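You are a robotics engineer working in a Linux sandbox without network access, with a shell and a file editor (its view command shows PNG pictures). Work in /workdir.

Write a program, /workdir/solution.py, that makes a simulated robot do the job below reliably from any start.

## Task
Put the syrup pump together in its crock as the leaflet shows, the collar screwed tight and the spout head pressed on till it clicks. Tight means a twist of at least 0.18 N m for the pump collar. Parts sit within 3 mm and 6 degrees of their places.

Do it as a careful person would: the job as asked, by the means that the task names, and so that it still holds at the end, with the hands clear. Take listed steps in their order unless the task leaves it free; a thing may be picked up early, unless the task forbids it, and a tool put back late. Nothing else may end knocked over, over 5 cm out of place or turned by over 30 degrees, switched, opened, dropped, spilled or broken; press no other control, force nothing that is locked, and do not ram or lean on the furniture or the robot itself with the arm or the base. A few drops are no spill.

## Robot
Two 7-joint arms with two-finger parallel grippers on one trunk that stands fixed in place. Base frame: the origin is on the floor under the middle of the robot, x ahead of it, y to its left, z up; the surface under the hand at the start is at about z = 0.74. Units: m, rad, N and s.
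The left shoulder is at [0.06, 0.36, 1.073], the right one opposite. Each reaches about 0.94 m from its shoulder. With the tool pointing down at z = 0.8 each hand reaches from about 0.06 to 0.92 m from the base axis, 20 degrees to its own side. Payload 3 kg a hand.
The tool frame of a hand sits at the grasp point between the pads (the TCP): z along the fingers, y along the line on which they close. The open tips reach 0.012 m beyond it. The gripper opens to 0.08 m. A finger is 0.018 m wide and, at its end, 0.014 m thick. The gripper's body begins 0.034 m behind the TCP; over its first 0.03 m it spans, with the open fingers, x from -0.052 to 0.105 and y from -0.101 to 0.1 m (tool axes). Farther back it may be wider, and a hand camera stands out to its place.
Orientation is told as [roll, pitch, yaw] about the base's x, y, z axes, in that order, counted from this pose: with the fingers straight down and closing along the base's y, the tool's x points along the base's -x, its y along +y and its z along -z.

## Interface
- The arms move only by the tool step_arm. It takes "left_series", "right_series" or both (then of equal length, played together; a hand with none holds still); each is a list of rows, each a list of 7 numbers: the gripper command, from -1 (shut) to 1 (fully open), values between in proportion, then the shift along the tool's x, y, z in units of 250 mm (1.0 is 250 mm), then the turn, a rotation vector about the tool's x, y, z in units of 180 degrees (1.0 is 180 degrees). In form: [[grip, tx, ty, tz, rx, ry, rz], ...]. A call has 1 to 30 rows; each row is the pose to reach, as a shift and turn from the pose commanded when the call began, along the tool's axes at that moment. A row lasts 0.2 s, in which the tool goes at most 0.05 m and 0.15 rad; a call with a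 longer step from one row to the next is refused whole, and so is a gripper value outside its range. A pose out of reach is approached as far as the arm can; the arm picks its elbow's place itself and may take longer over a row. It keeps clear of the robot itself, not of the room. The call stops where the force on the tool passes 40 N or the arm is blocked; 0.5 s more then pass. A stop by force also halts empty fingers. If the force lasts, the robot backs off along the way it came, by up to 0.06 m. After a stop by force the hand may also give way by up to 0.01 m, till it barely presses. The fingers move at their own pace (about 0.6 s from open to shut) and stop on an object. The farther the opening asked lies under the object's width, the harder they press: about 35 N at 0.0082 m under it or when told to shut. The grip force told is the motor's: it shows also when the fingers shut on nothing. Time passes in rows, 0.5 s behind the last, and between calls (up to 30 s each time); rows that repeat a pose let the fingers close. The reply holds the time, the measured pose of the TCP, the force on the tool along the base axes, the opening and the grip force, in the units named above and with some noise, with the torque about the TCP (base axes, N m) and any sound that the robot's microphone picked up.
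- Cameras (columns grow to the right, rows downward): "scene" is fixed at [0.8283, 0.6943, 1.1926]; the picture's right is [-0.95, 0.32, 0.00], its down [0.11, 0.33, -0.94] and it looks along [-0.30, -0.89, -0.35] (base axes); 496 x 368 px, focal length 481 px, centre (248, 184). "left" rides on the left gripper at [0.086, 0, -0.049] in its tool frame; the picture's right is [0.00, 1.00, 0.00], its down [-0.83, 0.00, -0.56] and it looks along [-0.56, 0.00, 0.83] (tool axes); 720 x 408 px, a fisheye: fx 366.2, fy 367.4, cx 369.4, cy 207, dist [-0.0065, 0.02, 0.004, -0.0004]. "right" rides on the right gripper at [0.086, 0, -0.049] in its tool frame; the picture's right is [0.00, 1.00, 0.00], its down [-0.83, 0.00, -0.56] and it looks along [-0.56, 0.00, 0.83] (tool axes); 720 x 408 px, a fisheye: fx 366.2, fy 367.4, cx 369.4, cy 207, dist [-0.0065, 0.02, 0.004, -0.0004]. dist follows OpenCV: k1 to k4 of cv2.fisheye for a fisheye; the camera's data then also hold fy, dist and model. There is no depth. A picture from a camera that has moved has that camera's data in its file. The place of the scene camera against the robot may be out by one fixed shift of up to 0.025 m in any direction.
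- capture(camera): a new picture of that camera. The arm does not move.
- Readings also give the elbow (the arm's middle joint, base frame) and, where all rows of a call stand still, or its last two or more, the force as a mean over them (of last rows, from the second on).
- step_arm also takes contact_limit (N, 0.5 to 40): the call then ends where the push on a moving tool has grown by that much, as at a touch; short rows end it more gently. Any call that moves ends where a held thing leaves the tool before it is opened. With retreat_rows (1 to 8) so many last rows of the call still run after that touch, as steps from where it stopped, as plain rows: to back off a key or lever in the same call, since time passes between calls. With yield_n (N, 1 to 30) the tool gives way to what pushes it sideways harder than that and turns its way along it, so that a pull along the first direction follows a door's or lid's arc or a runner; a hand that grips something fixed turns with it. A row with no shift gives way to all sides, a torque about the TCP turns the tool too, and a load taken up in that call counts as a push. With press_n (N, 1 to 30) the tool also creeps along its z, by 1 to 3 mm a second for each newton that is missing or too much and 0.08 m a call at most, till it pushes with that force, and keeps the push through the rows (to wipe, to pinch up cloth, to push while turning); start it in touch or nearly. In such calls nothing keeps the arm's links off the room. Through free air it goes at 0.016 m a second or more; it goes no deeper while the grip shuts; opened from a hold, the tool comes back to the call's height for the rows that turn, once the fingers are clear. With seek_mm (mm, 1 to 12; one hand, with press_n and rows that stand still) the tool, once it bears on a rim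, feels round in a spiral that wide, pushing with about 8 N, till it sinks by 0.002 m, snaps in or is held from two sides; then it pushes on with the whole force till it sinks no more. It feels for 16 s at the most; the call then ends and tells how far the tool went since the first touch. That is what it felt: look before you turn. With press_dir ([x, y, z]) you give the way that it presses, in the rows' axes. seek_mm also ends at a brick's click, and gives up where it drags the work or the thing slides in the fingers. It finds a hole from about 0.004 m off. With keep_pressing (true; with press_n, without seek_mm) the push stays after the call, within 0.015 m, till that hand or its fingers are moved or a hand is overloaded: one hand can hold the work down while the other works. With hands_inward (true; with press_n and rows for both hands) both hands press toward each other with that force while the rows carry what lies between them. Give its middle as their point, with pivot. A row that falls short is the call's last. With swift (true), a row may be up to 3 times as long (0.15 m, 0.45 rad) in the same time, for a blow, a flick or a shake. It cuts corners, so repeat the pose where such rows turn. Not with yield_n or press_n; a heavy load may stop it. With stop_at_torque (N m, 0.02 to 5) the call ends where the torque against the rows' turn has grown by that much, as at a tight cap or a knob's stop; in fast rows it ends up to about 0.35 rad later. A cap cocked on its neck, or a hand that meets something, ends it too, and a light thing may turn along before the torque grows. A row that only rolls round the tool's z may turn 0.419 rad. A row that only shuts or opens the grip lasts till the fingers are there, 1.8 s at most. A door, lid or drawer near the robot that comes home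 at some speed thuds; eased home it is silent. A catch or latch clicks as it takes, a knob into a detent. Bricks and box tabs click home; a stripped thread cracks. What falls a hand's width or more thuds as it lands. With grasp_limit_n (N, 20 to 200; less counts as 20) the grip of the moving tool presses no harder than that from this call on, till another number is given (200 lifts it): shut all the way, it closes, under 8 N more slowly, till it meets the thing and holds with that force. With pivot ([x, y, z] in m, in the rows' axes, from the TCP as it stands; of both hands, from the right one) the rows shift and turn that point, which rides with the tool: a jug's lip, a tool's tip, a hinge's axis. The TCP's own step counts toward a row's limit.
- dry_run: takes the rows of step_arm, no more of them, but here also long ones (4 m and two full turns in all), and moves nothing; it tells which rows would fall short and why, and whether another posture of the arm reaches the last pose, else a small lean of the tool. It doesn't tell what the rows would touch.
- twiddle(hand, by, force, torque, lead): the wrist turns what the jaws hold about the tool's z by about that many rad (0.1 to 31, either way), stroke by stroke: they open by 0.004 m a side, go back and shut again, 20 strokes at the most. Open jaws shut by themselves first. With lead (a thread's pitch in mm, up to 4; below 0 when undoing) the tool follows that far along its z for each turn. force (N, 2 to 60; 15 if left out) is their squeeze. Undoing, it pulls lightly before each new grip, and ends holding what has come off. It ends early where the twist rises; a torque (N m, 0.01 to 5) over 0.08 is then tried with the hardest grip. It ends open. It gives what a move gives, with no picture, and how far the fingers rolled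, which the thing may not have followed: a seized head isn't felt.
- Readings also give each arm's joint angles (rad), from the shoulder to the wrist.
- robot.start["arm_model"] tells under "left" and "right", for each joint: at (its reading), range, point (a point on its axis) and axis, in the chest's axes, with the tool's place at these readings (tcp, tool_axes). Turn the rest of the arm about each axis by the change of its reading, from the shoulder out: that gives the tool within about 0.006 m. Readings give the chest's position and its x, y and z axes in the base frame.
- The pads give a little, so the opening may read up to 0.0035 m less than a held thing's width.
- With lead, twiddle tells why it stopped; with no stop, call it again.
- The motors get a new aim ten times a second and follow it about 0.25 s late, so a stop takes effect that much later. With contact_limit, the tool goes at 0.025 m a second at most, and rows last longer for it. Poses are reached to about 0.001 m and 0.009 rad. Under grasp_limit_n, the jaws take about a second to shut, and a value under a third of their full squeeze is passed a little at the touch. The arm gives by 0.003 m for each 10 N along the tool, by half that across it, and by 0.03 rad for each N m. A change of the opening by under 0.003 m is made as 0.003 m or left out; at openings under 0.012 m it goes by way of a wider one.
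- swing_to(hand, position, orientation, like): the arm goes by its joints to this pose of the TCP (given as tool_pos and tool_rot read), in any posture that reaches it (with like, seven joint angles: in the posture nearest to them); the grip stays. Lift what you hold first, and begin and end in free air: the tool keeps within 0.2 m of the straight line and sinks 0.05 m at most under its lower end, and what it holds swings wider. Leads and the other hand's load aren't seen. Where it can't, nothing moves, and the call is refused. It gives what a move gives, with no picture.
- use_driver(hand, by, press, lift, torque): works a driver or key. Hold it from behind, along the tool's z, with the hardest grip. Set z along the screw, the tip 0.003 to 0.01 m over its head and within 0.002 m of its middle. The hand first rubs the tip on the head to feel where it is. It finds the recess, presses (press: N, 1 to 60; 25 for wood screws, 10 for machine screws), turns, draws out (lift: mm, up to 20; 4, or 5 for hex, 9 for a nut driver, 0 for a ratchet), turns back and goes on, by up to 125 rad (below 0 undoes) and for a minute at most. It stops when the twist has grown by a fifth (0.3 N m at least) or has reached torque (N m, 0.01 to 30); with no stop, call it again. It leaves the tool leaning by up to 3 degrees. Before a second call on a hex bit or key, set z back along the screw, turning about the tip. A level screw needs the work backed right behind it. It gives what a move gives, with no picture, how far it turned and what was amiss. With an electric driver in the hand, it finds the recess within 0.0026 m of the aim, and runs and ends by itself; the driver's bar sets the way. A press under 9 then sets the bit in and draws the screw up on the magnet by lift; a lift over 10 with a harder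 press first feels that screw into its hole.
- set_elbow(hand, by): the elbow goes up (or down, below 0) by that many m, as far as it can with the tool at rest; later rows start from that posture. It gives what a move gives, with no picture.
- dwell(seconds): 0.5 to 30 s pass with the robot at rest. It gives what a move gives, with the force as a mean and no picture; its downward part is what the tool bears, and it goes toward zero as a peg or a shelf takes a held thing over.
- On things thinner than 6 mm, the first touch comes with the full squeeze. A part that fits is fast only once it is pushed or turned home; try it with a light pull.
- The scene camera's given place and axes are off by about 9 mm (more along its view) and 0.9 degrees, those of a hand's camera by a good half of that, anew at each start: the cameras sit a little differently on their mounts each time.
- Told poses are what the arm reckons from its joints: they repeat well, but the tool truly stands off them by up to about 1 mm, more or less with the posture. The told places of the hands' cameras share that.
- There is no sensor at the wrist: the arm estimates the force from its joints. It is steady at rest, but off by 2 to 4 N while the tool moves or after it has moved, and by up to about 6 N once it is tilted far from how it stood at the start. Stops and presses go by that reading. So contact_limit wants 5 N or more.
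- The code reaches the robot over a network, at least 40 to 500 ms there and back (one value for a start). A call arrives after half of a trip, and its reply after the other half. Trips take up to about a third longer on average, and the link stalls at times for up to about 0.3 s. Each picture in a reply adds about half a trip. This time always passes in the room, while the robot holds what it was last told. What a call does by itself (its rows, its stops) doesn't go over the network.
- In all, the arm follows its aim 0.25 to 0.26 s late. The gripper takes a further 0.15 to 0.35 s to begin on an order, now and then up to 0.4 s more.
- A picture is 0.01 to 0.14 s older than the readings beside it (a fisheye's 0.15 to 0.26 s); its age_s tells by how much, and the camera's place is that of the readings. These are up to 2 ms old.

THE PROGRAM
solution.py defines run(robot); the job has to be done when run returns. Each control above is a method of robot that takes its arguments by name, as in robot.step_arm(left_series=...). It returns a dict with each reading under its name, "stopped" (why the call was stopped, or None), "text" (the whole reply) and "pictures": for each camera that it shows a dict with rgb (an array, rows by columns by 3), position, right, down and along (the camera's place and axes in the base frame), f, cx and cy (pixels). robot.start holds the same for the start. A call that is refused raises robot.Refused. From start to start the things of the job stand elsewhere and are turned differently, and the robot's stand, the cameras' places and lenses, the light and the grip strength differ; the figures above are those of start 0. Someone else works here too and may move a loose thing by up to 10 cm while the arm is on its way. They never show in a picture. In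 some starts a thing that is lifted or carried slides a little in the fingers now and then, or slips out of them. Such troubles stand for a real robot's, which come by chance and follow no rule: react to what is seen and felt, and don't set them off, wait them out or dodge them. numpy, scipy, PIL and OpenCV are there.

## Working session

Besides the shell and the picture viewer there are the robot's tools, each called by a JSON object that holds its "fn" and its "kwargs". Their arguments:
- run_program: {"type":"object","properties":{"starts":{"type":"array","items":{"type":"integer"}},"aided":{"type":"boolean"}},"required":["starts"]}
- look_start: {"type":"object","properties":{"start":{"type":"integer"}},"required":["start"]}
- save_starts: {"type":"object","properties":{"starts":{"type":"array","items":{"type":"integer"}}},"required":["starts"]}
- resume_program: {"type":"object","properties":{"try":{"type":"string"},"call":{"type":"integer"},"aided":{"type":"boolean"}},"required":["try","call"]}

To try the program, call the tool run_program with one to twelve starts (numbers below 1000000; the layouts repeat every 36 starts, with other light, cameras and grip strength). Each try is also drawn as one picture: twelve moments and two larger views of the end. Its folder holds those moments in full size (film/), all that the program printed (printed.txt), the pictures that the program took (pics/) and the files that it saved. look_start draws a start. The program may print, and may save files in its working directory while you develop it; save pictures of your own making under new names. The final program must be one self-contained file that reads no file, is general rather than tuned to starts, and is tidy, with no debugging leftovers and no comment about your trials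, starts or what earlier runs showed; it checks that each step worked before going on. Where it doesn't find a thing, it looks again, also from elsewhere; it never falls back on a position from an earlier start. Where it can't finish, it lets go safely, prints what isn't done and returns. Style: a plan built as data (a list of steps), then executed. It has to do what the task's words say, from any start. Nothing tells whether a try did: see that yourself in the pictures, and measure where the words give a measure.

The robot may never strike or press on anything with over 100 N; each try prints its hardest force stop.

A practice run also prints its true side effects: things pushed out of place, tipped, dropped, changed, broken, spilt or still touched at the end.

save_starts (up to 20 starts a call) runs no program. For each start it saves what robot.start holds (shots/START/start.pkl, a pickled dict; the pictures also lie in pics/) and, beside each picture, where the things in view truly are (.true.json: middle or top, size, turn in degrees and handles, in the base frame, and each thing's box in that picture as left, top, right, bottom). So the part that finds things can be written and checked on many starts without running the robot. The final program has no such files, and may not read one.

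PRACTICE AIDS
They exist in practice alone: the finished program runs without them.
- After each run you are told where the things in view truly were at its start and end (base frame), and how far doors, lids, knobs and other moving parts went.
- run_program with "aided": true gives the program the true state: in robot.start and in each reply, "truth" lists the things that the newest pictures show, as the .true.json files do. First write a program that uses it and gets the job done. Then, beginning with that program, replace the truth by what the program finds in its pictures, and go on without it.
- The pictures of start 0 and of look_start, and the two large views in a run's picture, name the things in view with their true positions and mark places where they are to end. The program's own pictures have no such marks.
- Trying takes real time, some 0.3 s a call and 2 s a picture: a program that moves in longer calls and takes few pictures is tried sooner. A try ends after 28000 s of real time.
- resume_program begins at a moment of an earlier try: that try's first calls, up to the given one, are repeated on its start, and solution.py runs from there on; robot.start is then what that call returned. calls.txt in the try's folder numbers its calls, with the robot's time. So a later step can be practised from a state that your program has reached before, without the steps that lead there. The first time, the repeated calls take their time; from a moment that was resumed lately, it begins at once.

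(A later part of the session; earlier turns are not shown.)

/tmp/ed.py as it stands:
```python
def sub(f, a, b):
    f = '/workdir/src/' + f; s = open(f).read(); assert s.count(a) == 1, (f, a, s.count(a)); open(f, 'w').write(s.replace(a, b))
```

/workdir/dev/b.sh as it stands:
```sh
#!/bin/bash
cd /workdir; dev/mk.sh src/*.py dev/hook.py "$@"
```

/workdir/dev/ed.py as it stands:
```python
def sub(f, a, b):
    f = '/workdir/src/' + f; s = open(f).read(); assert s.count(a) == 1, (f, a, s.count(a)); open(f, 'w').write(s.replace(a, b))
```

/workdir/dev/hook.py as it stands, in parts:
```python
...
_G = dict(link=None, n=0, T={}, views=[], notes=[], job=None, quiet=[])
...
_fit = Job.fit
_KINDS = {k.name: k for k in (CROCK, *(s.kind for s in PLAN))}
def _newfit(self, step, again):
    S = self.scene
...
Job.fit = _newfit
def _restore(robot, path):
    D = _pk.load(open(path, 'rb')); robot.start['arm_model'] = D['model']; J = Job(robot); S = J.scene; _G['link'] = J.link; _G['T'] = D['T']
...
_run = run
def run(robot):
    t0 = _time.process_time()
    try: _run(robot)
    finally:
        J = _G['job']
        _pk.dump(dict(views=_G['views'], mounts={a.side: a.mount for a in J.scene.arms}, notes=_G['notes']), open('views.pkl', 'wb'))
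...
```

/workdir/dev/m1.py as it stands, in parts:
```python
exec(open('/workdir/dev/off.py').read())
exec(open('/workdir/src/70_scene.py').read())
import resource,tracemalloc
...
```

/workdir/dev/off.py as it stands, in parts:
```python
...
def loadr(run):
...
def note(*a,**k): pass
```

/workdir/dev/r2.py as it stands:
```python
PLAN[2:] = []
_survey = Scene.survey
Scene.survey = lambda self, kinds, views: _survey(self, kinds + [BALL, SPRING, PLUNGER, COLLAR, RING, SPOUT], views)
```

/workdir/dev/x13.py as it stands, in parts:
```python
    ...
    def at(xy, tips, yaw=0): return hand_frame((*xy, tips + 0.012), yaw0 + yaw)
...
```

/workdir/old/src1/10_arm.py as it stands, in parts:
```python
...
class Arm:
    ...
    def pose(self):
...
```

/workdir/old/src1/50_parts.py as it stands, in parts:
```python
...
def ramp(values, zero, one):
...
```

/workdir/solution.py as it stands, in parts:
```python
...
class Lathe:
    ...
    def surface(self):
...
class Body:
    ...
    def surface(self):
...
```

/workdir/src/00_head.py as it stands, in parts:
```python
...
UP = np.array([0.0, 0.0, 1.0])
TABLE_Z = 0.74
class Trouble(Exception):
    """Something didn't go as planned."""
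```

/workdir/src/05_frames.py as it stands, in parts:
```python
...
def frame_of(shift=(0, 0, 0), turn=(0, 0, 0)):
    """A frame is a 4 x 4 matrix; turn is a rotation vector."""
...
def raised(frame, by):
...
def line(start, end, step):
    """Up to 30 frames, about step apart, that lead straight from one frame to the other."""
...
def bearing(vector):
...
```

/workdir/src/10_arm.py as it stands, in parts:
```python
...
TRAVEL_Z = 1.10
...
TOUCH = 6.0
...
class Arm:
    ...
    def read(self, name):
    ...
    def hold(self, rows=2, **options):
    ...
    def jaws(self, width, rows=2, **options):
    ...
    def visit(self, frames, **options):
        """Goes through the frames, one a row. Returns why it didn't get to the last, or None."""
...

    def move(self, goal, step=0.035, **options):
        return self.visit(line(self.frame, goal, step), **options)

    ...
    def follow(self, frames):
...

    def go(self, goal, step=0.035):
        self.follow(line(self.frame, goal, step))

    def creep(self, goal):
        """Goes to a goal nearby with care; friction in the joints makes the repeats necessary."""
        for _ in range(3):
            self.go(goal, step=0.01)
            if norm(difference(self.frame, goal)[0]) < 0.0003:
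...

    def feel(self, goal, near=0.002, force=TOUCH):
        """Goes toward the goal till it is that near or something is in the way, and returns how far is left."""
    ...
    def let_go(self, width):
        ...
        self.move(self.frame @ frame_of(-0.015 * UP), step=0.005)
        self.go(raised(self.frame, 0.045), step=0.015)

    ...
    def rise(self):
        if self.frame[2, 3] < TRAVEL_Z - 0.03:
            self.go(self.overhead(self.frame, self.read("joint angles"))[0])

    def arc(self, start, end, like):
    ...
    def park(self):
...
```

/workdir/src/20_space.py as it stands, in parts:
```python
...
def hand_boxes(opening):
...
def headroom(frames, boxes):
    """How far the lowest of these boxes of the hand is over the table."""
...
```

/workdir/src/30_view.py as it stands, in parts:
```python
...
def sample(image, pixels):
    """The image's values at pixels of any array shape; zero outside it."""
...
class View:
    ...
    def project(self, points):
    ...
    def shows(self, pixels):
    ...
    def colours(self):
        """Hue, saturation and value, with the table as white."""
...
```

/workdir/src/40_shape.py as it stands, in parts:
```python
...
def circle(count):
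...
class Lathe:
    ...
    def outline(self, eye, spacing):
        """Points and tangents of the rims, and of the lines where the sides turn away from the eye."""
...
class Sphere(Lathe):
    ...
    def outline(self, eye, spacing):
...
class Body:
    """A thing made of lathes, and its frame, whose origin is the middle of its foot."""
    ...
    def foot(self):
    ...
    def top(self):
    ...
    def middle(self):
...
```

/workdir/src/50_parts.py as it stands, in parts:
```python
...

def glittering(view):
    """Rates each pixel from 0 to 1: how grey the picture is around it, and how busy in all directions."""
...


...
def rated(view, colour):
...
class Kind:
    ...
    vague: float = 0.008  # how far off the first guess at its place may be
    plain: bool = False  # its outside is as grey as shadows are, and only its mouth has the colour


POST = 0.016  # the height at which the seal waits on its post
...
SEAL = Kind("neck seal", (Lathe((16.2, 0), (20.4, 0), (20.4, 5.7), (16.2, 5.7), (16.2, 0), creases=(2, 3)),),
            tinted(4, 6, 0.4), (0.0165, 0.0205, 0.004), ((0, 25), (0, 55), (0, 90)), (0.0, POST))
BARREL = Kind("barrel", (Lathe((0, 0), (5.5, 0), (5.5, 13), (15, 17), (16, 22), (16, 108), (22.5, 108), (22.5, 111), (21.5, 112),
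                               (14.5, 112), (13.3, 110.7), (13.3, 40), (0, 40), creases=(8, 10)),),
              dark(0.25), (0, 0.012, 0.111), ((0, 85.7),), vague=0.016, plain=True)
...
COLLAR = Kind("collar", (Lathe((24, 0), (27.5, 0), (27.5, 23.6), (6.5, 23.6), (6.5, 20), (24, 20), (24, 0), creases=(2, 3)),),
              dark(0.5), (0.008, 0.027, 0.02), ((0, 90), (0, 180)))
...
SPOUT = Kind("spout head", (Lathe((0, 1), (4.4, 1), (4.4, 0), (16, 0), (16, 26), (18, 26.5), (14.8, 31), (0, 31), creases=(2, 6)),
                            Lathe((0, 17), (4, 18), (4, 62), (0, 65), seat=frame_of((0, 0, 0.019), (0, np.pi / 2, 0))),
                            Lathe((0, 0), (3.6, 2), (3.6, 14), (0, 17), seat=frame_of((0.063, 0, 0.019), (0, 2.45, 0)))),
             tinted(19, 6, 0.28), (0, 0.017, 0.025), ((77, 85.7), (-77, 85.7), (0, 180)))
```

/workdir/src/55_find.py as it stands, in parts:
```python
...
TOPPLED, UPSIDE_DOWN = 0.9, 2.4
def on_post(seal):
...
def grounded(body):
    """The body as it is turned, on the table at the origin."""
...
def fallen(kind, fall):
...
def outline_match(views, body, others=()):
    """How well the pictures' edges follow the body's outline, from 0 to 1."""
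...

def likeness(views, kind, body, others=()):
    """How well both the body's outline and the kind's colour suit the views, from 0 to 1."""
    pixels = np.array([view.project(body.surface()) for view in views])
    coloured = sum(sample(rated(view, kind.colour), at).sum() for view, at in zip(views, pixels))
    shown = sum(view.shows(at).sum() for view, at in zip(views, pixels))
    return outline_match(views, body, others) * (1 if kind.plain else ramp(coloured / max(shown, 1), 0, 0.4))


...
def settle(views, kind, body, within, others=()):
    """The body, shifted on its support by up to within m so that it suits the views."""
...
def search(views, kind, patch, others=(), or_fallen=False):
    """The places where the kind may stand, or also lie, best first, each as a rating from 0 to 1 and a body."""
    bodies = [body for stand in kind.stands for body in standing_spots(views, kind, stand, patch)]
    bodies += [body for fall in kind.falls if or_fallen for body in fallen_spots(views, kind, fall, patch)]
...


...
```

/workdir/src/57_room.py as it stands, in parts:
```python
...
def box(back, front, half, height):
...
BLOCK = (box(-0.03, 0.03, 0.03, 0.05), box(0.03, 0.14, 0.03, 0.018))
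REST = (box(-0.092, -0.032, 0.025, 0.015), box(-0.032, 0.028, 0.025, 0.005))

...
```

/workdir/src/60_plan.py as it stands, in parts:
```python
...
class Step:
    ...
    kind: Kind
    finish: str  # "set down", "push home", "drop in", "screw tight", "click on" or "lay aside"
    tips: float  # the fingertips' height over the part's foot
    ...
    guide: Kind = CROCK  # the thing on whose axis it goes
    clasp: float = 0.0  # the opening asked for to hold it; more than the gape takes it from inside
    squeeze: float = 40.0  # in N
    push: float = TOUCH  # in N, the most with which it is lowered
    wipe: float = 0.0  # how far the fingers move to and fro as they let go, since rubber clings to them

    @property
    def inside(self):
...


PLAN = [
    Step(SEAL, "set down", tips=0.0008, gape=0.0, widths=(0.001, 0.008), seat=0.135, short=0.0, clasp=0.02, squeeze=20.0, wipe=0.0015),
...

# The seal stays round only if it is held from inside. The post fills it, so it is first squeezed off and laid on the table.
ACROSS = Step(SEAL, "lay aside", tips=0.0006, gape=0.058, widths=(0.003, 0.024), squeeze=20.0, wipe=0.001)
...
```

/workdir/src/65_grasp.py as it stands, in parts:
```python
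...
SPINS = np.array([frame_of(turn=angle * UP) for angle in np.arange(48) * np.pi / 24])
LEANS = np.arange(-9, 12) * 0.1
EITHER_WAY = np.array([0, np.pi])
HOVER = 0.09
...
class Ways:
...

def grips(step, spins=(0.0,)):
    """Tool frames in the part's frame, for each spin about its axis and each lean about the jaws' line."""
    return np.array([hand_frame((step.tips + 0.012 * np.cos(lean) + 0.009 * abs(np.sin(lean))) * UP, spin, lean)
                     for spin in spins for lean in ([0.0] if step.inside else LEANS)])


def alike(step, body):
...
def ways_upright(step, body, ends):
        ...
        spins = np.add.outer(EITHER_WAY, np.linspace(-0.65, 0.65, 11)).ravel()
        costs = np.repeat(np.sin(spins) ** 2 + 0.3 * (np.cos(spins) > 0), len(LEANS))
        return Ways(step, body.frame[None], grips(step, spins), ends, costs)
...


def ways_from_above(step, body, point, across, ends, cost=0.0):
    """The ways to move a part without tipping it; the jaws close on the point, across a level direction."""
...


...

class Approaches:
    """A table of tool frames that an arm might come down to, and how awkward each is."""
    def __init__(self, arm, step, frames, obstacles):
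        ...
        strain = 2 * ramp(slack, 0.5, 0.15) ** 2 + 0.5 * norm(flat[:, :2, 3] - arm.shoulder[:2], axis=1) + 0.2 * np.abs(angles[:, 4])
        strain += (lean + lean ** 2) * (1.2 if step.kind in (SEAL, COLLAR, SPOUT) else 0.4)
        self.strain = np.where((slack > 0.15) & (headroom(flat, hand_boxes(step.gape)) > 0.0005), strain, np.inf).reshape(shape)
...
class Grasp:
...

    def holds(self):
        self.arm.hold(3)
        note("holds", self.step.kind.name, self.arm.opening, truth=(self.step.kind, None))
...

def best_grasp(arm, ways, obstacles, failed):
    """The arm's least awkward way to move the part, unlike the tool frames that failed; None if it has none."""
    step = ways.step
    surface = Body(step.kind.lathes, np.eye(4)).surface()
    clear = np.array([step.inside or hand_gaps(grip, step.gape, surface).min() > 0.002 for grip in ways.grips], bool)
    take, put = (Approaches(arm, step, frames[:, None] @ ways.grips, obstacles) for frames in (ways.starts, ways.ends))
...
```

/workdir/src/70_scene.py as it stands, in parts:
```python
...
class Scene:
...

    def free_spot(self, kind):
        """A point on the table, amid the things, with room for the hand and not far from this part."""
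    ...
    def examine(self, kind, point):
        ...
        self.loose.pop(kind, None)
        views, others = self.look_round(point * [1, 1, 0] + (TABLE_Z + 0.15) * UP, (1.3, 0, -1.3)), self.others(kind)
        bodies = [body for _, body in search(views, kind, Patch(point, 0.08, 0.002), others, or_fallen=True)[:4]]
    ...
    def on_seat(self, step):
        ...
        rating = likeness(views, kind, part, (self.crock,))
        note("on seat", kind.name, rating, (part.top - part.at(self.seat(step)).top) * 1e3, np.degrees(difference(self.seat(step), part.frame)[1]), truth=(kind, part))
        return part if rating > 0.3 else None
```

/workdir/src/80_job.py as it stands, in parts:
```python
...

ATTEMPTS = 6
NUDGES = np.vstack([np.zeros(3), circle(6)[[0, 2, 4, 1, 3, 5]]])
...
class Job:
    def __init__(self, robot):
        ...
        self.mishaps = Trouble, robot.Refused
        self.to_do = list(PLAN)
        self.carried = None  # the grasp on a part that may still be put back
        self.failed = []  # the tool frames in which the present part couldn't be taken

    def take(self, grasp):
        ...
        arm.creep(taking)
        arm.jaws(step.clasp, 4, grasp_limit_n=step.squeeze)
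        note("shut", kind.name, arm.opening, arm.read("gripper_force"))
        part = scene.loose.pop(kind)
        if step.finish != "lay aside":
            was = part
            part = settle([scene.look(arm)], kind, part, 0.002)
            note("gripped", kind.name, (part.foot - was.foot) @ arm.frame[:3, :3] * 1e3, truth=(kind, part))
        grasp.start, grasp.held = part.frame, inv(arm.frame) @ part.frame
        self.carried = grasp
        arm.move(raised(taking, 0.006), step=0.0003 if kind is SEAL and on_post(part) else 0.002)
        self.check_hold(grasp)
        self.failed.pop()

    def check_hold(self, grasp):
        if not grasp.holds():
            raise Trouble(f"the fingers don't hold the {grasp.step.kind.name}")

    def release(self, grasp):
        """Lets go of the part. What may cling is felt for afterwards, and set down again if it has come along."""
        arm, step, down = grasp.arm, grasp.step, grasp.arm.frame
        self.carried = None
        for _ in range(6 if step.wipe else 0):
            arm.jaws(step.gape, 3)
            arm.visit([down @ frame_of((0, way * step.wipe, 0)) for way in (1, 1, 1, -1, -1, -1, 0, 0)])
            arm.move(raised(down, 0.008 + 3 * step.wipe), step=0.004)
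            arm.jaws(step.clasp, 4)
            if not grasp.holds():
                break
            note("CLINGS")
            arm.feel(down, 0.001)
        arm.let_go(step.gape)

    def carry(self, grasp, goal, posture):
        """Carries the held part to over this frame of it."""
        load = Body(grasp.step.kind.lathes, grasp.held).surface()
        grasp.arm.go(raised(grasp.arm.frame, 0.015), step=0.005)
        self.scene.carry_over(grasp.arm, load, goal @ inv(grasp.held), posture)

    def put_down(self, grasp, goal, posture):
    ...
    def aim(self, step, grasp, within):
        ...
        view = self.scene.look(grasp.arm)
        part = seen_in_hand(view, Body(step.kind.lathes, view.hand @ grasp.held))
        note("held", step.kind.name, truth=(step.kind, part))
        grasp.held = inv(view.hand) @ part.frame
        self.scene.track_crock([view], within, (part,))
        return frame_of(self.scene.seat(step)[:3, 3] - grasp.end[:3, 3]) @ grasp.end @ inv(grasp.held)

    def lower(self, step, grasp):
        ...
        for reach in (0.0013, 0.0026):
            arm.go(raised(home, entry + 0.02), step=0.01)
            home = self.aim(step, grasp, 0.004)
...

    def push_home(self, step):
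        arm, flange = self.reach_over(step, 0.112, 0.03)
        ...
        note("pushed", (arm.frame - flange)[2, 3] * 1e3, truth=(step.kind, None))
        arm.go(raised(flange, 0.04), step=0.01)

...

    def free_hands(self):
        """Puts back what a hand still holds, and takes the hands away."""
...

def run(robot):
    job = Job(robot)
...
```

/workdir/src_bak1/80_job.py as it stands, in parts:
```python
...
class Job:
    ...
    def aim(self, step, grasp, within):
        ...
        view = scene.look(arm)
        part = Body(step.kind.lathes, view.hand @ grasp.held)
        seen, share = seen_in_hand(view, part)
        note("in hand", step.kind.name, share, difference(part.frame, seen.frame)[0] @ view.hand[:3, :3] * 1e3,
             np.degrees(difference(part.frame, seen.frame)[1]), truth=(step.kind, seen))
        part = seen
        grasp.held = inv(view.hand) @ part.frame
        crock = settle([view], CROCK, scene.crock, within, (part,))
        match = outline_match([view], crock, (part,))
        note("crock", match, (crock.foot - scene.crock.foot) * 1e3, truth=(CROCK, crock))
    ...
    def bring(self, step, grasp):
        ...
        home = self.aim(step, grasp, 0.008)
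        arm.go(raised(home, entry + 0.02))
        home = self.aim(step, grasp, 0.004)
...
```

View /workdir/pics/a.png

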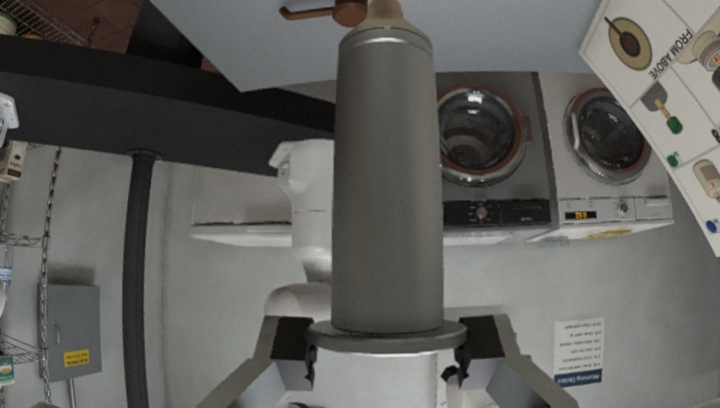

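```bash
cd /workdir && python3 - <<'EOF'
import glob,re,ast,numpy as np
for f in sorted(glob.glob('runs/0[345]*/log.txt')):
    L=open(f).read().splitlines(); out=[]
    for i,l in enumerate(L):
        m=re.match(r'\[(\d+)\|(\d+).*MOVED (.*?) (\[.*?\]) (\[.*?\]) (\d+)',l)
        if m:
            a,b=np.array(ast.literal_eval(m[4])),np.array(ast.literal_eval(m[5]))
            if abs(a[2]-b[2])<0.0015 and np.linalg.norm(a-b)>0.015: out.append(f"{m[3].split()[-1]}@{m[1]}:{np.linalg.norm(a-b)*1e3:.0f}")
    if 'STEP' in ''.join(L) and len(L)>40: print(f.split('/')[1],L[-1].split(']')[0],out)
EOF
```

```text
040_start0 [930|1196|v196 []
040_start1 [700|1329|v105 []
040_start3 [748|1295|v113 []
040_start9 [1370|2060|v199 []
041_start10 [724|1318|v145 []
041_start11 [857|1549|v143 []
041_start13 [279|458|v53 []
041_start15 [827|1400|v141 []
041_start2 [616|1279|v89 []
041_start22 [872|1651|v183 []
041_start6 [748|1328|v131 ['ball@133:91', 'collar@703:61', 'spring@704:17']
041_start8 [827|1526|v141 []
055_start13 [778|1088|v141 []
055_start15 [287|433|v45 []
055_start16 [644|1118|v132 []
055_start17 [1222|2020|v257 ['seal@148:30']
055_start6 [914|1431|v180 ['seal@141:27', 'seal@144:26', 'seal@148:27']
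055_start8 [274|452|v45 []
```

```bash
cd /workdir && rm -rf src_bak2 && cp -r src src_bak2 && python3 - <<'EOF'
exec(open('dev/ed.py').read())
import re
# ---- plan
s=open('src/60_plan.py').read()
s=s[:s.index('    clasp: float')]+'''    squeeze: float = 40.0  # in N
    push: float = TOUCH  # in N, the most with which it is lowered


'''+s[s.index('PLAN = ['):s.index('# The seal stays round')]+'''# The seal may tip as it comes off its post, so it is first laid flat on the table. Where it lies aslant, its wall is taken.
ACROSS = Step(SEAL, "lay aside", tips=0.0006, gape=0.058, widths=(0.003, 0.024), squeeze=20.0)
BY_WALL = Step(SEAL, "lay aside", tips=0.0006, gape=0.02, widths=(0.002, 0.01), squeeze=20.0)
'''
s=re.sub(r'    Step\(SEAL, "set down".*\n','    Step(SEAL, "centre", tips=0.0006, gape=0.058, widths=(0.014, 0.024), seat=0.135, short=0.0024, squeeze=20.0),\n',s)
s=s.replace('# "set down", "push home"','# "set down", "centre", "push home"')
open('src/60_plan.py','w').write(s)
# ---- grasp
sub('65_grasp.py','for lean in ([0.0] if step.inside else LEANS)])','for lean in leans(step)])')
sub('65_grasp.py','def grips(step, spins','''def leans(step):
    return np.array([-0.2, -0.1, 0.0]) if step.kind is SEAL else np.arange(-9, 12) * 0.1


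def grips(step, spins''')
sub('65_grasp.py','LEANS = np.arange(-9, 12) * 0.1\n','')
sub('65_grasp.py','len(LEANS))','len(leans(step)))')
s=open('src/65_grasp.py').read()
a,b=s.index('def ways_from_above'),s.index('class Approaches')
s=s[:a]+'''def ways_from_above(step, body, points, directions, ends, costs):
    """The ways to move a part without tipping it; the jaws close on one of the points, across its level direction."""
    frames = np.vstack([frame_of(point) @ grips(step, bearing(direction) + EITHER_WAY) for point, direction in zip(points, directions)])
    return Ways(step, body.frame[None], inv(body.frame) @ frames, ends, np.repeat(costs, len(frames) // len(points)))


def at_spot(spot, *bodies, gap=0.001):
    return np.vstack([frame_of((*spot[:2], gap)) @ SPINS @ grounded(body).frame for body in bodies])


def ways_for_seal(step, seal, seat, spot):
    across = ways_upright(ACROSS, seal, at_spot(spot, seal.at(np.eye(4))))
    if on_post(seal):
        return [across]
    outward = circle(8) @ (seal.frame @ frame_of(turn=bearing(seal.frame[2]) * UP))[:3, :3].T
    walls = seal.middle + 0.0183 * outward - 0.00285 * UP
    low = seal.middle[2] < TABLE_Z + 0.01
    costs = 400 * (walls[:, 2].max() - walls[:, 2]) + 5 * low
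    ways = [ways_from_above(BY_WALL, seal, walls, np.cross(seal.frame[:3, 2], outward), at_spot(spot, seal), costs)]
    if seal.tilt < TOPPLED and norm(seal.foot - seat[:3, 3]) > 0.025:
        ways.append(replace(across, costs=3.0))
    if low and seal.tilt < 0.02:
        ways.append(ways_upright(step, seal, raised(seat, step.short) @ SPINS))
    return ways


def ways_to_fit(step, body, seat, spot):
    """The ways to bring a part to its seat or, if it can't go there as it is, to lay it down better at the spot."""
    kind, aside = step.kind, replace(step, finish="lay aside")
    if kind is SEAL:
        return ways_for_seal(step, body, seat, spot)
    if body.tilt > UPSIDE_DOWN:
        lying = [fallen(kind, fall) for fall in kind.falls if fall[1] < 180]
        spins = np.add.outer([-bearing(pose.frame[2]) for pose in lying], EITHER_WAY).ravel()
        held = frame_of(0.012 * UP, (np.pi, 0, 0)) @ grips(replace(step, tips=0.0), spins)
        ways = [Ways(aside, alike(step, body), held, at_spot(spot, *lying, gap=0.002))]
    elif body.tilt > TOPPLED and kind is SPOUT:
        ways = [ways_upright(replace(aside, tips=-0.004), body, at_spot(spot, body.at(np.eye(4)), gap=0.0055))]
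    else:
        ways = [ways_upright(step, body, alike(step, body.at(raised(seat, step.short))))]
    if body.tilt > TOPPLED:
        as_it_lies = replace(aside, tips=max(-0.007, TABLE_Z + 0.0015 - body.middle[2]), widths=(0.008, step.widths[1]))
        ways.append(ways_from_above(as_it_lies, body, [body.middle], [body.frame[:3, 0 if kind is SPOUT else 2]], at_spot(spot, body), 7.0))
    return ways


'''+s[b:]
a,b=s.index('\n    def holds'),s.index('\n\ndef best_grasp')
s=s[:a]+s[b:]
s=s.replace('[step.inside or hand_gaps','[hand_gaps').replace("(1.2 if step.kind in (SEAL, COLLAR, SPOUT) else 0.4)","{SEAL: 6.0, COLLAR: 1.2, SPOUT: 1.2}.get(step.kind, 0.4)")
open('src/65_grasp.py','w').write(s)
# ---- arm
sub('10_arm.py','''    def go(self, goal, step=0.035):
        self.follow(line(self.frame, goal, step))
''','''    def go(self, goal, step=0.01):
        """Goes straight to the goal, by default so slowly that a bump stays well under 100 N."""
        self.follow(line(self.frame, goal, step))
''')
sub('10_arm.py','self.go(goal, step=0.01)','self.go(goal)')
sub('10_arm.py','self.go(raised(self.frame, 0.045), step=0.015)','self.go(raised(self.frame, 0.045))')
sub('10_arm.py','self.read("joint angles"))[0])\n','self.read("joint angles"))[0], step=0.035)\n')
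sub('10_arm.py','def move(self, goal, step=0.035,','def move(self, goal, step=0.01,')
# ---- parts / find / room
sub('50_parts.py','    plain: bool = False','    perches: tuple = ()  # how far over the table it may come to lie on other things\n    plain: bool = False')
sub('50_parts.py','(0.0, POST))','(0.0, POST),\n            perches=(0.04, 0.065, 0.09, 0.115))')
sub('55_find.py','for stand in kind.stands for body in standing_spots','for stand in kind.stands + kind.perches * or_fallen for body in standing_spots')
sub('57_room.py','''REST = (box(-0.092, -0.032, 0.025, 0.015), box(-0.032, 0.028, 0.025, 0.005))''','''REST = (box(-0.092, -0.032, 0.025, 0.015), box(-0.032, 0.028, 0.025, 0.005), (np.zeros((0, 3)), 0.019 * circle(24) + POST * UP))''')
# ---- scene
sub('70_scene.py','''    def free_spot(self''','''    def take_off(self, kind):
        """Undoes the last join."""
        del self.fitted[kind]
        self.crock = Body(self.crock.lathes[:-len(kind.lathes)], self.crock.frame)

    def free_spot(self''')
sub('70_scene.py','self.look_round(point * [1, 1, 0] + (TABLE_Z + 0.15) * UP,','self.look_round(np.append(point[:2], max(TABLE_Z + 0.15, point[2] + 0.1)),')
# ---- job
s=open('src/80_job.py').read()
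a,b=s.index('        arm.jaws(step.clasp, 4, grasp_limit_n'),s.index('    def carry(self')
s=s[:a]+'''        part = scene.loose.pop(kind)
        if kind is SEAL and on_post(part):
            self.ease_off_post(arm, taking)
        arm.jaws(0, 4, grasp_limit_n=step.squeeze)
        self.check_hold(grasp)
        if step.finish != "lay aside" and kind is not SEAL:
            was = part
            part = settle([scene.look(arm)], kind, part, 0.002)
            note("gripped", kind.name, (part.foot - was.foot) @ arm.frame[:3, :3] * 1e3, truth=(kind, part))
        grasp.start, grasp.held = part.frame, inv(arm.frame) @ part.frame
        self.carried = grasp
        self.failed.pop()

    def ease_off_post(self, arm, taking):
        """The seal is gripped only when it is squashed, which its post prevents. Jaws that stop half way ease it onto the post's top."""
        arm.jaws(0.031, 4, grasp_limit_n=ACROSS.squeeze)
        if arm.move(raised(taking, 0.0051), step=0.0003):
            arm.move(raised(taking, 0.0051), step=0.0003)

    def check_hold(self, grasp):
        grasp.arm.hold(3)
        note("holds", grasp.step.kind.name, grasp.arm.opening, truth=(grasp.step.kind, None))
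        if not grasp.step.widths[0] <= grasp.arm.opening <= grasp.step.widths[1]:
            raise Trouble(f"the fingers don't hold the {grasp.step.kind.name}")

    def release(self, grasp):
        """Lets go of the part. A seal that is held by its wall is wiped flat, or it might stay hanging on a finger."""
        arm, gape, self.carried = grasp.arm, grasp.step.gape, None
        if grasp.step.kind is SEAL and arm.opening < BY_WALL.widths[1]:
            arm.feel(raised(arm.frame, 0.0025 - headroom(arm.frame, hand_boxes(0))), 0.001, 8)
            gape, down = BY_WALL.gape, arm.frame
            arm.jaws(gape, 3)
            arm.visit([down @ frame_of((0, 0.015 * way, 0)) for way in (1, 1, 1, 0, -1, -1, -1, 0, 0)])
        arm.let_go(gape)

'''+s[b:]
s=s.replace('''        grasp.arm.go(raised(grasp.arm.frame, 0.015), step=0.005)
''','''        grasp.arm.go(raised(grasp.arm.frame, 0.02), step=0.003)
''')
s=s.replace('''        part = seen_in_hand(view, Body(step.kind.lathes, view.hand @ grasp.held))
        note("held", step.kind.name, truth=(step.kind, part))
        grasp.held = inv(view.hand) @ part.frame
        self.scene.track_crock([view], within, (part,))
''','''        part = Body(step.kind.lathes, view.hand @ grasp.held)
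        if step.kind is not SEAL:  # which is squashed out of shape
            part = seen_in_hand(view, part)
            grasp.held = inv(view.hand) @ part.frame
        note("held", step.kind.name, truth=(step.kind, part))
        if len(self.scene.crock.outline(view, (part,))[0]) > 60:
            self.scene.track_crock([view], within, (part,))
''')
s=s.replace('arm.go(raised(home, entry + 0.02), step=0.01)','arm.go(raised(home, entry + 0.02))').replace('arm.go(raised(flange, 0.04), step=0.01)','arm.go(raised(flange, 0.04))')
s=s.replace('''    def push_home(self''','''    def centre(self, step):
        """Closes the jaws to the seal's width just over the neck's rim, from two sides in turn, which nudges it into its recess."""
        arm, rim = self.reach_over(step, 0.004, step.gape)
        for turn in (-np.pi / 4, np.pi / 4):
            around = rim @ frame_of(turn=turn * UP)
            arm.go(raised(around, 0.015))
            if arm.feel(around) < 0.003:
                arm.creep(around)
                arm.jaws(0.04, 3)
                arm.jaws(step.gape, 3)
            arm.go(raised(around, 0.02))

    def push_home(self''')
a,b=s.index('    def free_hands'),s.index('def run(robot)')
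s=s[:a]+'''    def fit(self, step, part):
        """Does a step of the plan; part is given if it is on its seat already."""
        scene = self.scene
        if not part:
            self.place(step)
        if step.finish == "centre":
            self.centre(step)
        if step.finish == "push home":
            self.push_home(step)
        if step.finish == "screw tight":
            part = part or scene.on_seat(step)
            if not part or not sits_right(step, scene.seat(step), part, step.short + 0.001):
                raise Trouble("the collar doesn't sit on the neck")
            self.screw_tight(step, part)
        part = scene.on_seat(step)
        if not part or not sits_right(step, scene.seat(step), part):
            raise Trouble(f"the {step.kind.name} is not in its place")
        if step.finish != "drop in":
            scene.join(step.kind, part)

    def free_hands(self):
        """Sets down what a hand still holds, and takes the hands away."""
        grasp, self.carried = self.carried, None
        try:
            if grasp:
                grasp.arm.hold(3)
            if grasp and grasp.arm.opening > 0.002:
                aside = grasp.step.finish == "lay aside"
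                self.put_down(grasp, *((grasp.end, grasp.putting_posture) if aside else (grasp.start, grasp.taking_posture)))
        except self.mishaps as mishap:
            print(f"Setting down failed: {mishap}.")
        for arm in sorted(self.scene.arms, key=lambda arm: (arm.frame[2, 3] > TRAVEL_Z - 0.03, -abs(arm.frame[1, 3]))):
            if arm.frame[2, 3] < TRAVEL_Z - 0.03:
                arm.let_go(arm.opening + (0.016 if arm.grip == -1 else 0))
            arm.park()

    def first_look(self):
        scene = self.scene
        scene.find_crock()
        scene.survey([step.kind for step in PLAN], [view for arm in scene.arms[::-1] for view in scene.calibrate(arm)])
        self.calibrated = True

    def locate(self, step, views):
        """Returns the step's part if it is on its seat; if it is found elsewhere, it waits as loose."""
        scene = self.scene
        part = scene.on_seat(step)
        if part and sits_right(step, scene.seat(step), part, step.short + 0.001 if step.finish in ("push home", "screw tight") else 0):
            scene.loose.pop(step.kind, None)
            return part
        if part:
            scene.loose[step.kind] = part
        elif not scene.track_down(step.kind, views):
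            scene.track_down(step.kind, [view for arm in scene.arms for view in scene.sweep(arm, WIDE_SWEEP)])
        return None

    def look_again(self):
        """Finds everything anew after a mishap, which may have undone the step before. Returns the next part if it is on its seat."""
        scene, step, done = self.scene, self.to_do[0], PLAN[:-len(self.to_do)]
        scene.find_crock()
        views = [view for arm in scene.arms[::-1] for view in scene.sweep(arm)]
        scene.survey([step.kind for step in self.to_do], views)
        part = self.locate(step, views)
        if done and done[-1].finish != "drop in" and step.kind in scene.loose and scene.loose[step.kind].foot[2] < TABLE_Z + 0.03:
            scene.take_off(done[-1].kind)
            before = self.locate(done[-1], views)
            if before:
                scene.join(done[-1].kind, before)
            else:
                self.to_do.insert(0, done[-1])
        return part

    def work(self):
        for _ in range(ATTEMPTS):
            try:
                self.free_hands()
                part = self.look_again() if self.calibrated else self.first_look()
                while self.to_do:
                    self.fit(self.to_do[0], part)
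                    self.to_do, self.failed, part = self.to_do[1:], [], None
                break
            except self.mishaps as mishap:
                note("TROUBLE", mishap, truth=(self.to_do[0].kind, None))
        self.free_hands()


'''+s[b:]
s=s.replace('ATTEMPTS = 6','ATTEMPTS = 12').replace('''        self.to_do = list(PLAN)
''','''        self.to_do = list(PLAN)
        self.calibrated = False
''')
open('src/80_job.py','w').write(s)
# ---- hook
s=open('dev/hook.py').read()
a,b=s.index('def _newfit'),s.index('def _restore')
s=s[:a]+'''def _dump(self, again):
    S = self.scene
    _pk.dump(dict(crock=S.crock.frame, fitted={k.name: f for k, f in S.fitted.items()}, loose={k.name: b.frame for k, b in S.loose.items()}, stands=S.stands, clutter=S.clutter, on_table=S.on_table, mounts=[a.mount for a in S.arms],
                  grips=[a.grip for a in S.arms], left=len(self.to_do), again=again, failed=self.failed, model=self.link.readings['arm_model'], T=_G['T']), open(f"state_{_G['n']}.pkl", 'wb'))
    note('STEP', self.to_do[0].kind.name, again)
def _newfit(self, step, part):
    if not part: _dump(self, False)
    return _fit(self, step, part)
Job.fit = _newfit
_again = Job.look_again
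def _newagain(self):
    if _G.pop('skip', False): return None
    _dump(self, True); _G['fails'] = _G.get('fails', 0) + 1
    if _G['fails'] > _G.get('most', 7): raise RuntimeError('too many')
    return _again(self)
Job.look_again = _newagain
def _resume(robot, path, steps=None):
    J, again = _restore(robot, path); J.calibrated = True; _G['skip'] = not again
    if steps: del PLAN[len(PLAN) - len(J.to_do) + steps:]; J.to_do = J.to_do[:steps]
    try: J.work(); print('left:', [s.kind.name for s in J.to_do])
    finally: _pk.dump(dict(views=_G['views'], mounts={a.side: a.mount for a in J.scene.arms}, notes=_G['notes']), open('views.pkl', 'wb'))
'''+s[b:]
s=s.replace("    try: _run(robot)\n","    try: _run(robot)\n    except RuntimeError as e: print(e)\n")
open('dev/hook.py','w').write(s)
EOF
grep -n "partial\|inside\|clasp\|wipe\|LEANS" src/*.py | cut -c1-140
python3 - <<'EOF'
exec(open('/workdir/dev/off.py').read())
import re
for run in ['055_start8','055_start15','055_start13','041_start8','041_start15','041_start11','040_start0','040_start9']:
    V,arms,N=loadr(run)
    for n in N:
        m=re.match(r'\[(\d+)\|\d+\|v(\d+)\] on seat barrel (\S+)',n)
        if m:
            vs=V[int(m[2])-1:int(m[2])+1]; T=vs[-1].d['T']; c=np.array([*T['syrup crock']['centre'][:2],0.74]); P=c+np.multiply.outer([0.0165,0.0185,0.0205],circle(40))+0.1455*UP
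            red=np.mean([sample(rated(v,SEAL.colour),v.project(P))[v.shows(v.project(P))].mean() for v in vs]); sat=np.mean([np.mean(ramp(sample(v.colours[...,1],v.project(P)),0.25,0.15)[v.shows(v.project(P))]) for v in vs])
            print(run,m[1],m[3],T['pump barrel']['centre'][2],round(red,2),round(sat,2))
EOF
```

```text
src/00_head.py:4:from functools import cached_property, lru_cache, partial
src/20_space.py:31:    """Each point's distance from the hand; below zero inside it."""
src/40_shape.py:10:    """A round solid. Its profile lists (radius, height) in mm, from the bottom up the outside and down the inside.
src/55_find.py:36:    inside = (radii >= inner) & (radii <= outer)
src/55_find.py:38:    ratings = cv2.filter2D(colour_map(views, kind, patch, stand + np.array(heights)), -1, inside / inside.sum() - outside 
src/55_find.py:39:    peaks = (ratings == cv2.dilate(ratings, inside.astype(np.uint8) | (radii < inner + 0.006))) & (ratings > 0.15)
src/70_scene.py:214:            note("inside", kind.name, blue_patches(view, barrel), outline_match([view], part, (barrel,)), truth=(kind, p
src/80_job.py:78:        """Lets go of the part. A seal that is held by its wall is wiped flat, or it might stay hanging on a finger."""
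055_start8 274 0.7173 0.829 0.0 1.0
055_start15 287 0.7179 0.829 0.0 1.0
055_start13 326 0.5678 0.796 0.55 0.11
055_start13 433 0.6315 0.796 0.53 0.12
055_start13 539 0.6233 0.796 0.5 0.12
055_start13 639 0.4742 0.796 0.39 0.14
055_start13 746 0.469 0.796 0.36 0.14
041_start8 396 0.4599 0.796 0.0 0.3
041_start8 503 0.4744 0.796 0.0 0.28
041_start8 609 0.4602 0.796 0.0 0.3
041_start8 631 0.443 0.796 0.0 0.29
041_start8 701 0.464 0.796 0.0 0.29
041_start8 794 0.4444 0.796 0.0 0.31
041_start15 397 0.4644 0.796 0.0 0.23
041_start15 504 0.502 0.796 0.0 0.22
041_start15 610 0.3809 0.796 0.0 0.2
041_start15 633 0.4615 0.796 0.0 0.24
041_start15 705 0.3876 0.796 0.0 0.23
041_start15 727 0.4928 0.796 0.0 0.23
041_start15 799 0.5234 0.796 0.0 0.22
041_start11 398 0.4138 0.796 0.0 0.35
041_start11 507 0.4334 0.796 0.0 0.34
041_start11 614 0.4315 0.796 0.0 0.34
041_start11 721 0.4659 0.796 0.0 0.34
041_start11 829 0.4129 0.796 0.0 0.36
040_start0 265 0.6023 0.83 0.0 1.0
040_start9 347 0.7417 0.829 0.0 1.0
040_start9 419 0.725 0.829 0.0 1.0
040_start9 499 0.7031 0.829 0.0 1.0
```

```bash
cd /workdir && python3 - <<'EOF'
exec(open('dev/ed.py').read())
sub('00_head.py','cached_property, lru_cache, partial','cached_property, lru_cache')
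sub('55_find.py','''def likeness(views, kind, body, others=()):
    """How well both the body's outline and the kind's colour suit the views, from 0 to 1."""
    pixels = np.array([view.project(body.surface()) for view in views])
    coloured = sum(sample(rated(view, kind.colour), at).sum() for view, at in zip(views, pixels))
    shown = sum(view.shows(at).sum() for view, at in zip(views, pixels))
    return outline_match(views, body, others) * (1 if kind.plain else ramp(coloured / max(shown, 1), 0, 0.4))
''','''def colour_share(views, colour, points):
    """The share of the points at which the views see this colour."""
    pixels = np.array([view.project(points) for view in views])
    coloured = sum(sample(rated(view, colour), at).sum() for view, at in zip(views, pixels))
    return coloured / max(sum(view.shows(at).sum() for view, at in zip(views, pixels)), 1)


def likeness(views, kind, body, others=()):
    """How well both the body's outline and the kind's colour suit the views, from 0 to 1."""
    return outline_match(views, body, others) * (1 if kind.plain else ramp(colour_share(views, kind.colour, body.surface()), 0, 0.4))
''')
sub('50_parts.py','def glittering(view):','''def colourless(view):
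    return ramp(view.colours[..., 1], 0.25, 0.15)


def glittering(view):''')
sub('70_scene.py','''        note("on seat"''','''        if kind is BARREL:  # the bare neck has much the same outline as its flange
            rating *= colour_share(views, colourless, part.top + 0.0185 * circle(40)) > 0.6
        note("on seat"''')
EOF
dev/b.sh dev/r2.py; python3 -m pyflakes solution.py 2>/dev/null | head
```

```text
(no output)
```

{"fn": "run_program", "kwargs": {"starts": [6,13,16,17,8,19], "aided": true}}

```text
start 6: the program ran to its end; ended at 525 s after 300 calls; force stops 0; side effects: none; picture: runs/062_start6/film.png
truly, at the start (base frame, m): neck seal middle [0.536, 0.135, 0.759], turned -127.0 degrees; pump barrel middle [0.739, -0.029, 0.796], turned 139.0 degrees; valve ball middle [0.608, 0.213, 0.748], turned 8.0 degrees; pump spring middle [0.409, -0.109, 0.765], turned -159.0 degrees; pump plunger middle [0.65, 0.137, 0.779], turned -170.0 degrees; portion ring middle [0.608, -0.183, 0.747], turned 168.0 degrees; pump collar middle [0.468, 0.048, 0.752], turned 167.0 degrees; spout head middle [0.457, -0.062, 0.755], turned 61.0 degrees; syrup crock middle [0.601, -0.035, 0.809], turned -135.0 degrees; valve rest middle [0.555, 0.161, 0.75], turned -127.0 degrees; syrup pump leaflet middle [0.875, -0.19, 0.873], turned -135.0 degrees; orange granola card middle [0.837, 0.457, 0.771], turned -135.0 degrees; drying block middle [0.76, 0.095, 0.765], turned -135.0 degrees
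truly, at the end (base frame, m): neck seal middle [0.601, -0.035, 0.879], turned -29.0 degrees; pump barrel middle [0.602, -0.035, 0.83], turned 155.0 degrees; valve ball middle [0.608, 0.213, 0.748], turned 8.0 degrees; pump spring middle [0.409, -0.109, 0.765], turned -159.0 degrees; pump plunger middle [0.65, 0.137, 0.779], turned -170.0 degrees; portion ring middle [0.608, -0.183, 0.747], turned 168.0 degrees; pump collar middle [0.468, 0.048, 0.752], turned 167.0 degrees; spout head middle [0.457, -0.062, 0.755], turned 61.0 degrees
The pump is put together, the collar is tight and the spout head has clicked.
cpu 19 calls 300 views 46

start 13: the program ran to its end; ended at 503 s after 296 calls; force stops 0; side effects: none; picture: runs/062_start13/film.png
truly, at the start (base frame, m): neck seal middle [0.68, 0.051, 0.759], turned -134.0 degrees; pump barrel middle [0.899, 0.033, 0.796], turned -90.0 degrees; valve ball middle [0.771, 0.128, 0.748], turned 147.0 degrees; pump spring middle [0.917, 0.119, 0.765], turned -153.0 degrees; pump plunger middle [0.571, 0.162, 0.779], turned 52.0 degrees; portion ring middle [0.615, 0.092, 0.747], turned -42.0 degrees; pump collar middle [0.488, -0.035, 0.752], turned 154.0 degrees; spout head middle [0.468, -0.134, 0.755], turned -137.0 degrees; syrup pump leaflet middle [0.81, -0.316, 0.873], turned -131.0 degrees; syrup crock middle [0.636, -0.071, 0.809], turned -135.0 degrees; valve rest middle [0.703, 0.074, 0.75], turned -134.0 degrees
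truly, at the end (base frame, m): neck seal middle [0.636, -0.07, 0.879], turned -150.0 degrees; pump barrel middle [0.637, -0.071, 0.83], turned 145.0 degrees; valve ball middle [0.771, 0.128, 0.748], turned 147.0 degrees; pump spring middle [0.917, 0.119, 0.765], turned -153.0 degrees; pump plunger middle [0.571, 0.162, 0.779], turned 52.0 degrees; portion ring middle [0.615, 0.092, 0.747], turned -42.0 degrees; pump collar middle [0.488, -0.035, 0.752], turned 154.0 degrees; spout head middle [0.468, -0.134, 0.755], turned -137.0 degrees
The pump is put together, the collar is tight and the spout head has clicked.
cpu 17 calls 296 views 46

start 16: the program ran to its end; ended at 783 s after 403 calls; force stops 0; side effects: none; picture: runs/062_start16/film.png
truly, at the start (base frame, m): neck seal middle [0.59, 0.07, 0.759], turned -124.0 degrees; pump barrel middle [0.501, 0.001, 0.796], turned 139.0 degrees; valve ball middle [0.748, 0.192, 0.748], turned -64.0 degrees; pump spring middle [0.712, 0.094, 0.765], turned -79.0 degrees; pump plunger middle [0.682, 0.042, 0.779], turned 64.0 degrees; portion ring middle [0.723, -0.121, 0.747], turned -27.0 degrees; pump collar middle [0.505, -0.269, 0.752], turned -128.0 degrees; spout head middle [0.514, -0.118, 0.755], turned -158.0 degrees; valve rest middle [0.608, 0.096, 0.75], turned -124.0 degrees; syrup crock middle [0.636, -0.071, 0.809], turned -135.0 degrees; drying block middle [0.795, 0.06, 0.765], turned -135.0 degrees; syrup pump leaflet middle [0.84, -0.283, 0.873], turned -126.0 degrees
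truly, at the end (base frame, m): neck seal middle [0.637, -0.07, 0.879], turned 151.0 degrees; pump barrel middle [0.637, -0.071, 0.83], turned 172.0 degrees; valve ball middle [0.748, 0.192, 0.748], turned -64.0 degrees; pump spring middle [0.712, 0.094, 0.765], turned -79.0 degrees; pump plunger middle [0.682, 0.042, 0.779], turned 64.0 degrees; portion ring middle [0.723, -0.121, 0.747], turned -27.0 degrees; pump collar middle [0.505, -0.269, 0.752], turned -128.0 degrees; spout head middle [0.514, -0.118, 0.755], turned -158.0 degrees
[135|246|v27] TROUBLE the fingers don't hold the neck seal || T [0.589, 0.069, 0.762] tilt 8 yaw -121.0 z [0.756, 0.768]
The pump is put together, the collar is tight and the spout head has clicked.
cpu 39 calls 403 views 67

start 17: the program ran to its end; ended at 538 s after 299 calls; force stops 0; side effects: none; picture: runs/062_start17/film.png
truly, at the start (base frame, m): neck seal middle [0.447, 0.12, 0.759], turned -106.0 degrees; pump barrel middle [0.411, 0.017, 0.796], turned -2.0 degrees; valve ball middle [0.468, -0.078, 0.748], turned 65.0 degrees; pump spring middle [0.556, 0.184, 0.765], turned 153.0 degrees; pump plunger middle [0.553, 0.265, 0.779], turned -140.0 degrees; portion ring middle [0.416, -0.11, 0.747], turned -108.0 degrees; pump collar middle [0.691, -0.276, 0.752], turned -62.0 degrees; spout head middle [0.519, -0.298, 0.755], turned -25.0 degrees; drying block middle [0.62, 0.155, 0.765], turned -90.0 degrees; teal muesli card middle [0.462, 0.465, 0.771], turned -90.0 degrees; hopper seal middle [0.558, 0.466, 0.747], turned -90.0 degrees; valve rest middle [0.456, 0.15, 0.75], turned -106.0 degrees; orange granola card middle [0.418, 0.465, 0.771], turned -90.0 degrees; card holder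 middle [0.44, 0.465, 0.751], turned -90.0 degrees; syrup crock middle [0.6, -0.05, 0.809], turned -90.0 degrees; wheel housing middle [0.558, 0.558, 0.77], turned -90.0 degrees
truly, at the end (base frame, m): neck seal middle [0.6, -0.05, 0.879], turned -17.0 degrees; pump barrel middle [0.6, -0.05, 0.83], turned -167.0 degrees; valve ball middle [0.468, -0.078, 0.748], turned 65.0 degrees; pump spring middle [0.556, 0.184, 0.765], turned 153.0 degrees; pump plunger middle [0.553, 0.265, 0.779], turned -140.0 degrees; portion ring middle [0.416, -0.11, 0.747], turned -108.0 degrees; pump collar middle [0.691, -0.276, 0.752], turned -62.0 degrees; spout head middle [0.519, -0.298, 0.755], turned -25.0 degrees; orange granola card middle [0.418, 0.465, 0.771], turned -90.0 degrees; teal muesli card middle [0.462, 0.465, 0.771], turned -90.0 degrees; card holder middle [0.44, 0.465, 0.751], turned -90.0 degrees; wheel knob middle [0.45, 0.578, 0.75], turned -90.0 degrees; wheel housing middle [0.558, 0.558, 0.77], turned -90.0 degrees; paddle wheel middle [0.449, 0.66, 0.759], turned -90.0 degrees; hopper seal middle [0.558, 0.466, 0.747], turned -90.0 degrees; dispenser chute middle [0.558, 0.65, 0.758], turned -90.0 degrees
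The pump is put together, the collar is tight and the spout head has clicked.
cpu 17 calls 299 views 46

start 8: the program ran to its end; ended at 543 s after 295 calls; force stops 0; side effects: none; picture: runs/062_start8/film.png
truly, at the start (base frame, m): neck seal middle [0.683, 0.162, 0.759], turned -122.0 degrees; pump barrel middle [0.929, 0.201, 0.796], turned -104.0 degrees; valve ball middle [0.75, 0.281, 0.748], turned 26.0 degrees; pump spring middle [0.719, -0.04, 0.765], turned 40.0 degrees; pump plunger middle [0.566, 0.095, 0.779], turned -173.0 degrees; portion ring middle [0.558, -0.068, 0.747], turned 152.0 degrees; pump collar middle [0.461, -0.081, 0.752], turned 124.0 degrees; spout head middle [0.486, 0.017, 0.755], turned 47.0 degrees; syrup crock middle [0.636, 0.0, 0.809], turned -135.0 degrees; valve rest middle [0.7, 0.189, 0.75], turned -122.0 degrees; syrup pump leaflet middle [0.827, -0.166, 0.873], turned -132.0 degrees
truly, at the end (base frame, m): neck seal middle [0.637, 0.0, 0.879], turned 177.0 degrees; pump barrel middle [0.636, 0.0, 0.83], turned 8.0 degrees; valve ball middle [0.75, 0.281, 0.748], turned 26.0 degrees; pump spring middle [0.719, -0.04, 0.765], turned 40.0 degrees; pump plunger middle [0.566, 0.095, 0.779], turned -173.0 degrees; portion ring middle [0.558, -0.068, 0.747], turned 152.0 degrees; pump collar middle [0.461, -0.081, 0.752], turned 124.0 degrees; spout head middle [0.486, 0.017, 0.755], turned 47.0 degrees
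The pump is put together, the collar is tight and the spout head has clicked.
cpu 18 calls 295 views 46

start 19: the program ran to its end; ended at 644 s after 302 calls; force stops 0; side effects: none; picture: runs/062_start19/film.png
truly, at the start (base frame, m): neck seal middle [0.549, 0.104, 0.759], turned -122.0 degrees; pump barrel middle [0.572, 0.011, 0.796], turned -138.0 degrees; valve ball middle [0.844, -0.005, 0.748], turned 19.0 degrees; pump spring middle [0.499, 0.042, 0.765], turned -144.0 degrees; pump plunger middle [0.711, 0.199, 0.779], turned 69.0 degrees; portion ring middle [0.532, -0.096, 0.747], turned -17.0 degrees; pump collar middle [0.513, -0.245, 0.752], turned -147.0 degrees; spout head middle [0.389, -0.192, 0.755], turned -155.0 degrees; valve rest middle [0.566, 0.131, 0.75], turned -122.0 degrees; syrup pump leaflet middle [0.778, -0.324, 0.873], turned -138.0 degrees; syrup crock middle [0.636, -0.071, 0.809], turned -135.0 degrees
truly, at the end (base frame, m): neck seal middle [0.637, -0.071, 0.879], turned 119.0 degrees; pump barrel middle [0.637, -0.071, 0.83], turned 49.0 degrees; valve ball middle [0.844, -0.005, 0.748], turned 19.0 degrees; pump spring middle [0.499, 0.042, 0.765], turned -144.0 degrees; pump plunger middle [0.711, 0.199, 0.779], turned 69.0 degrees; portion ring middle [0.532, -0.096, 0.747], turned -17.0 degrees; pump collar middle [0.513, -0.245, 0.752], turned -147.0 degrees; spout head middle [0.389, -0.192, 0.755], turned -155.0 degrees
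The pump is put together, the collar is tight and the spout head has clicked.
cpu 18 calls 302 views 46
```

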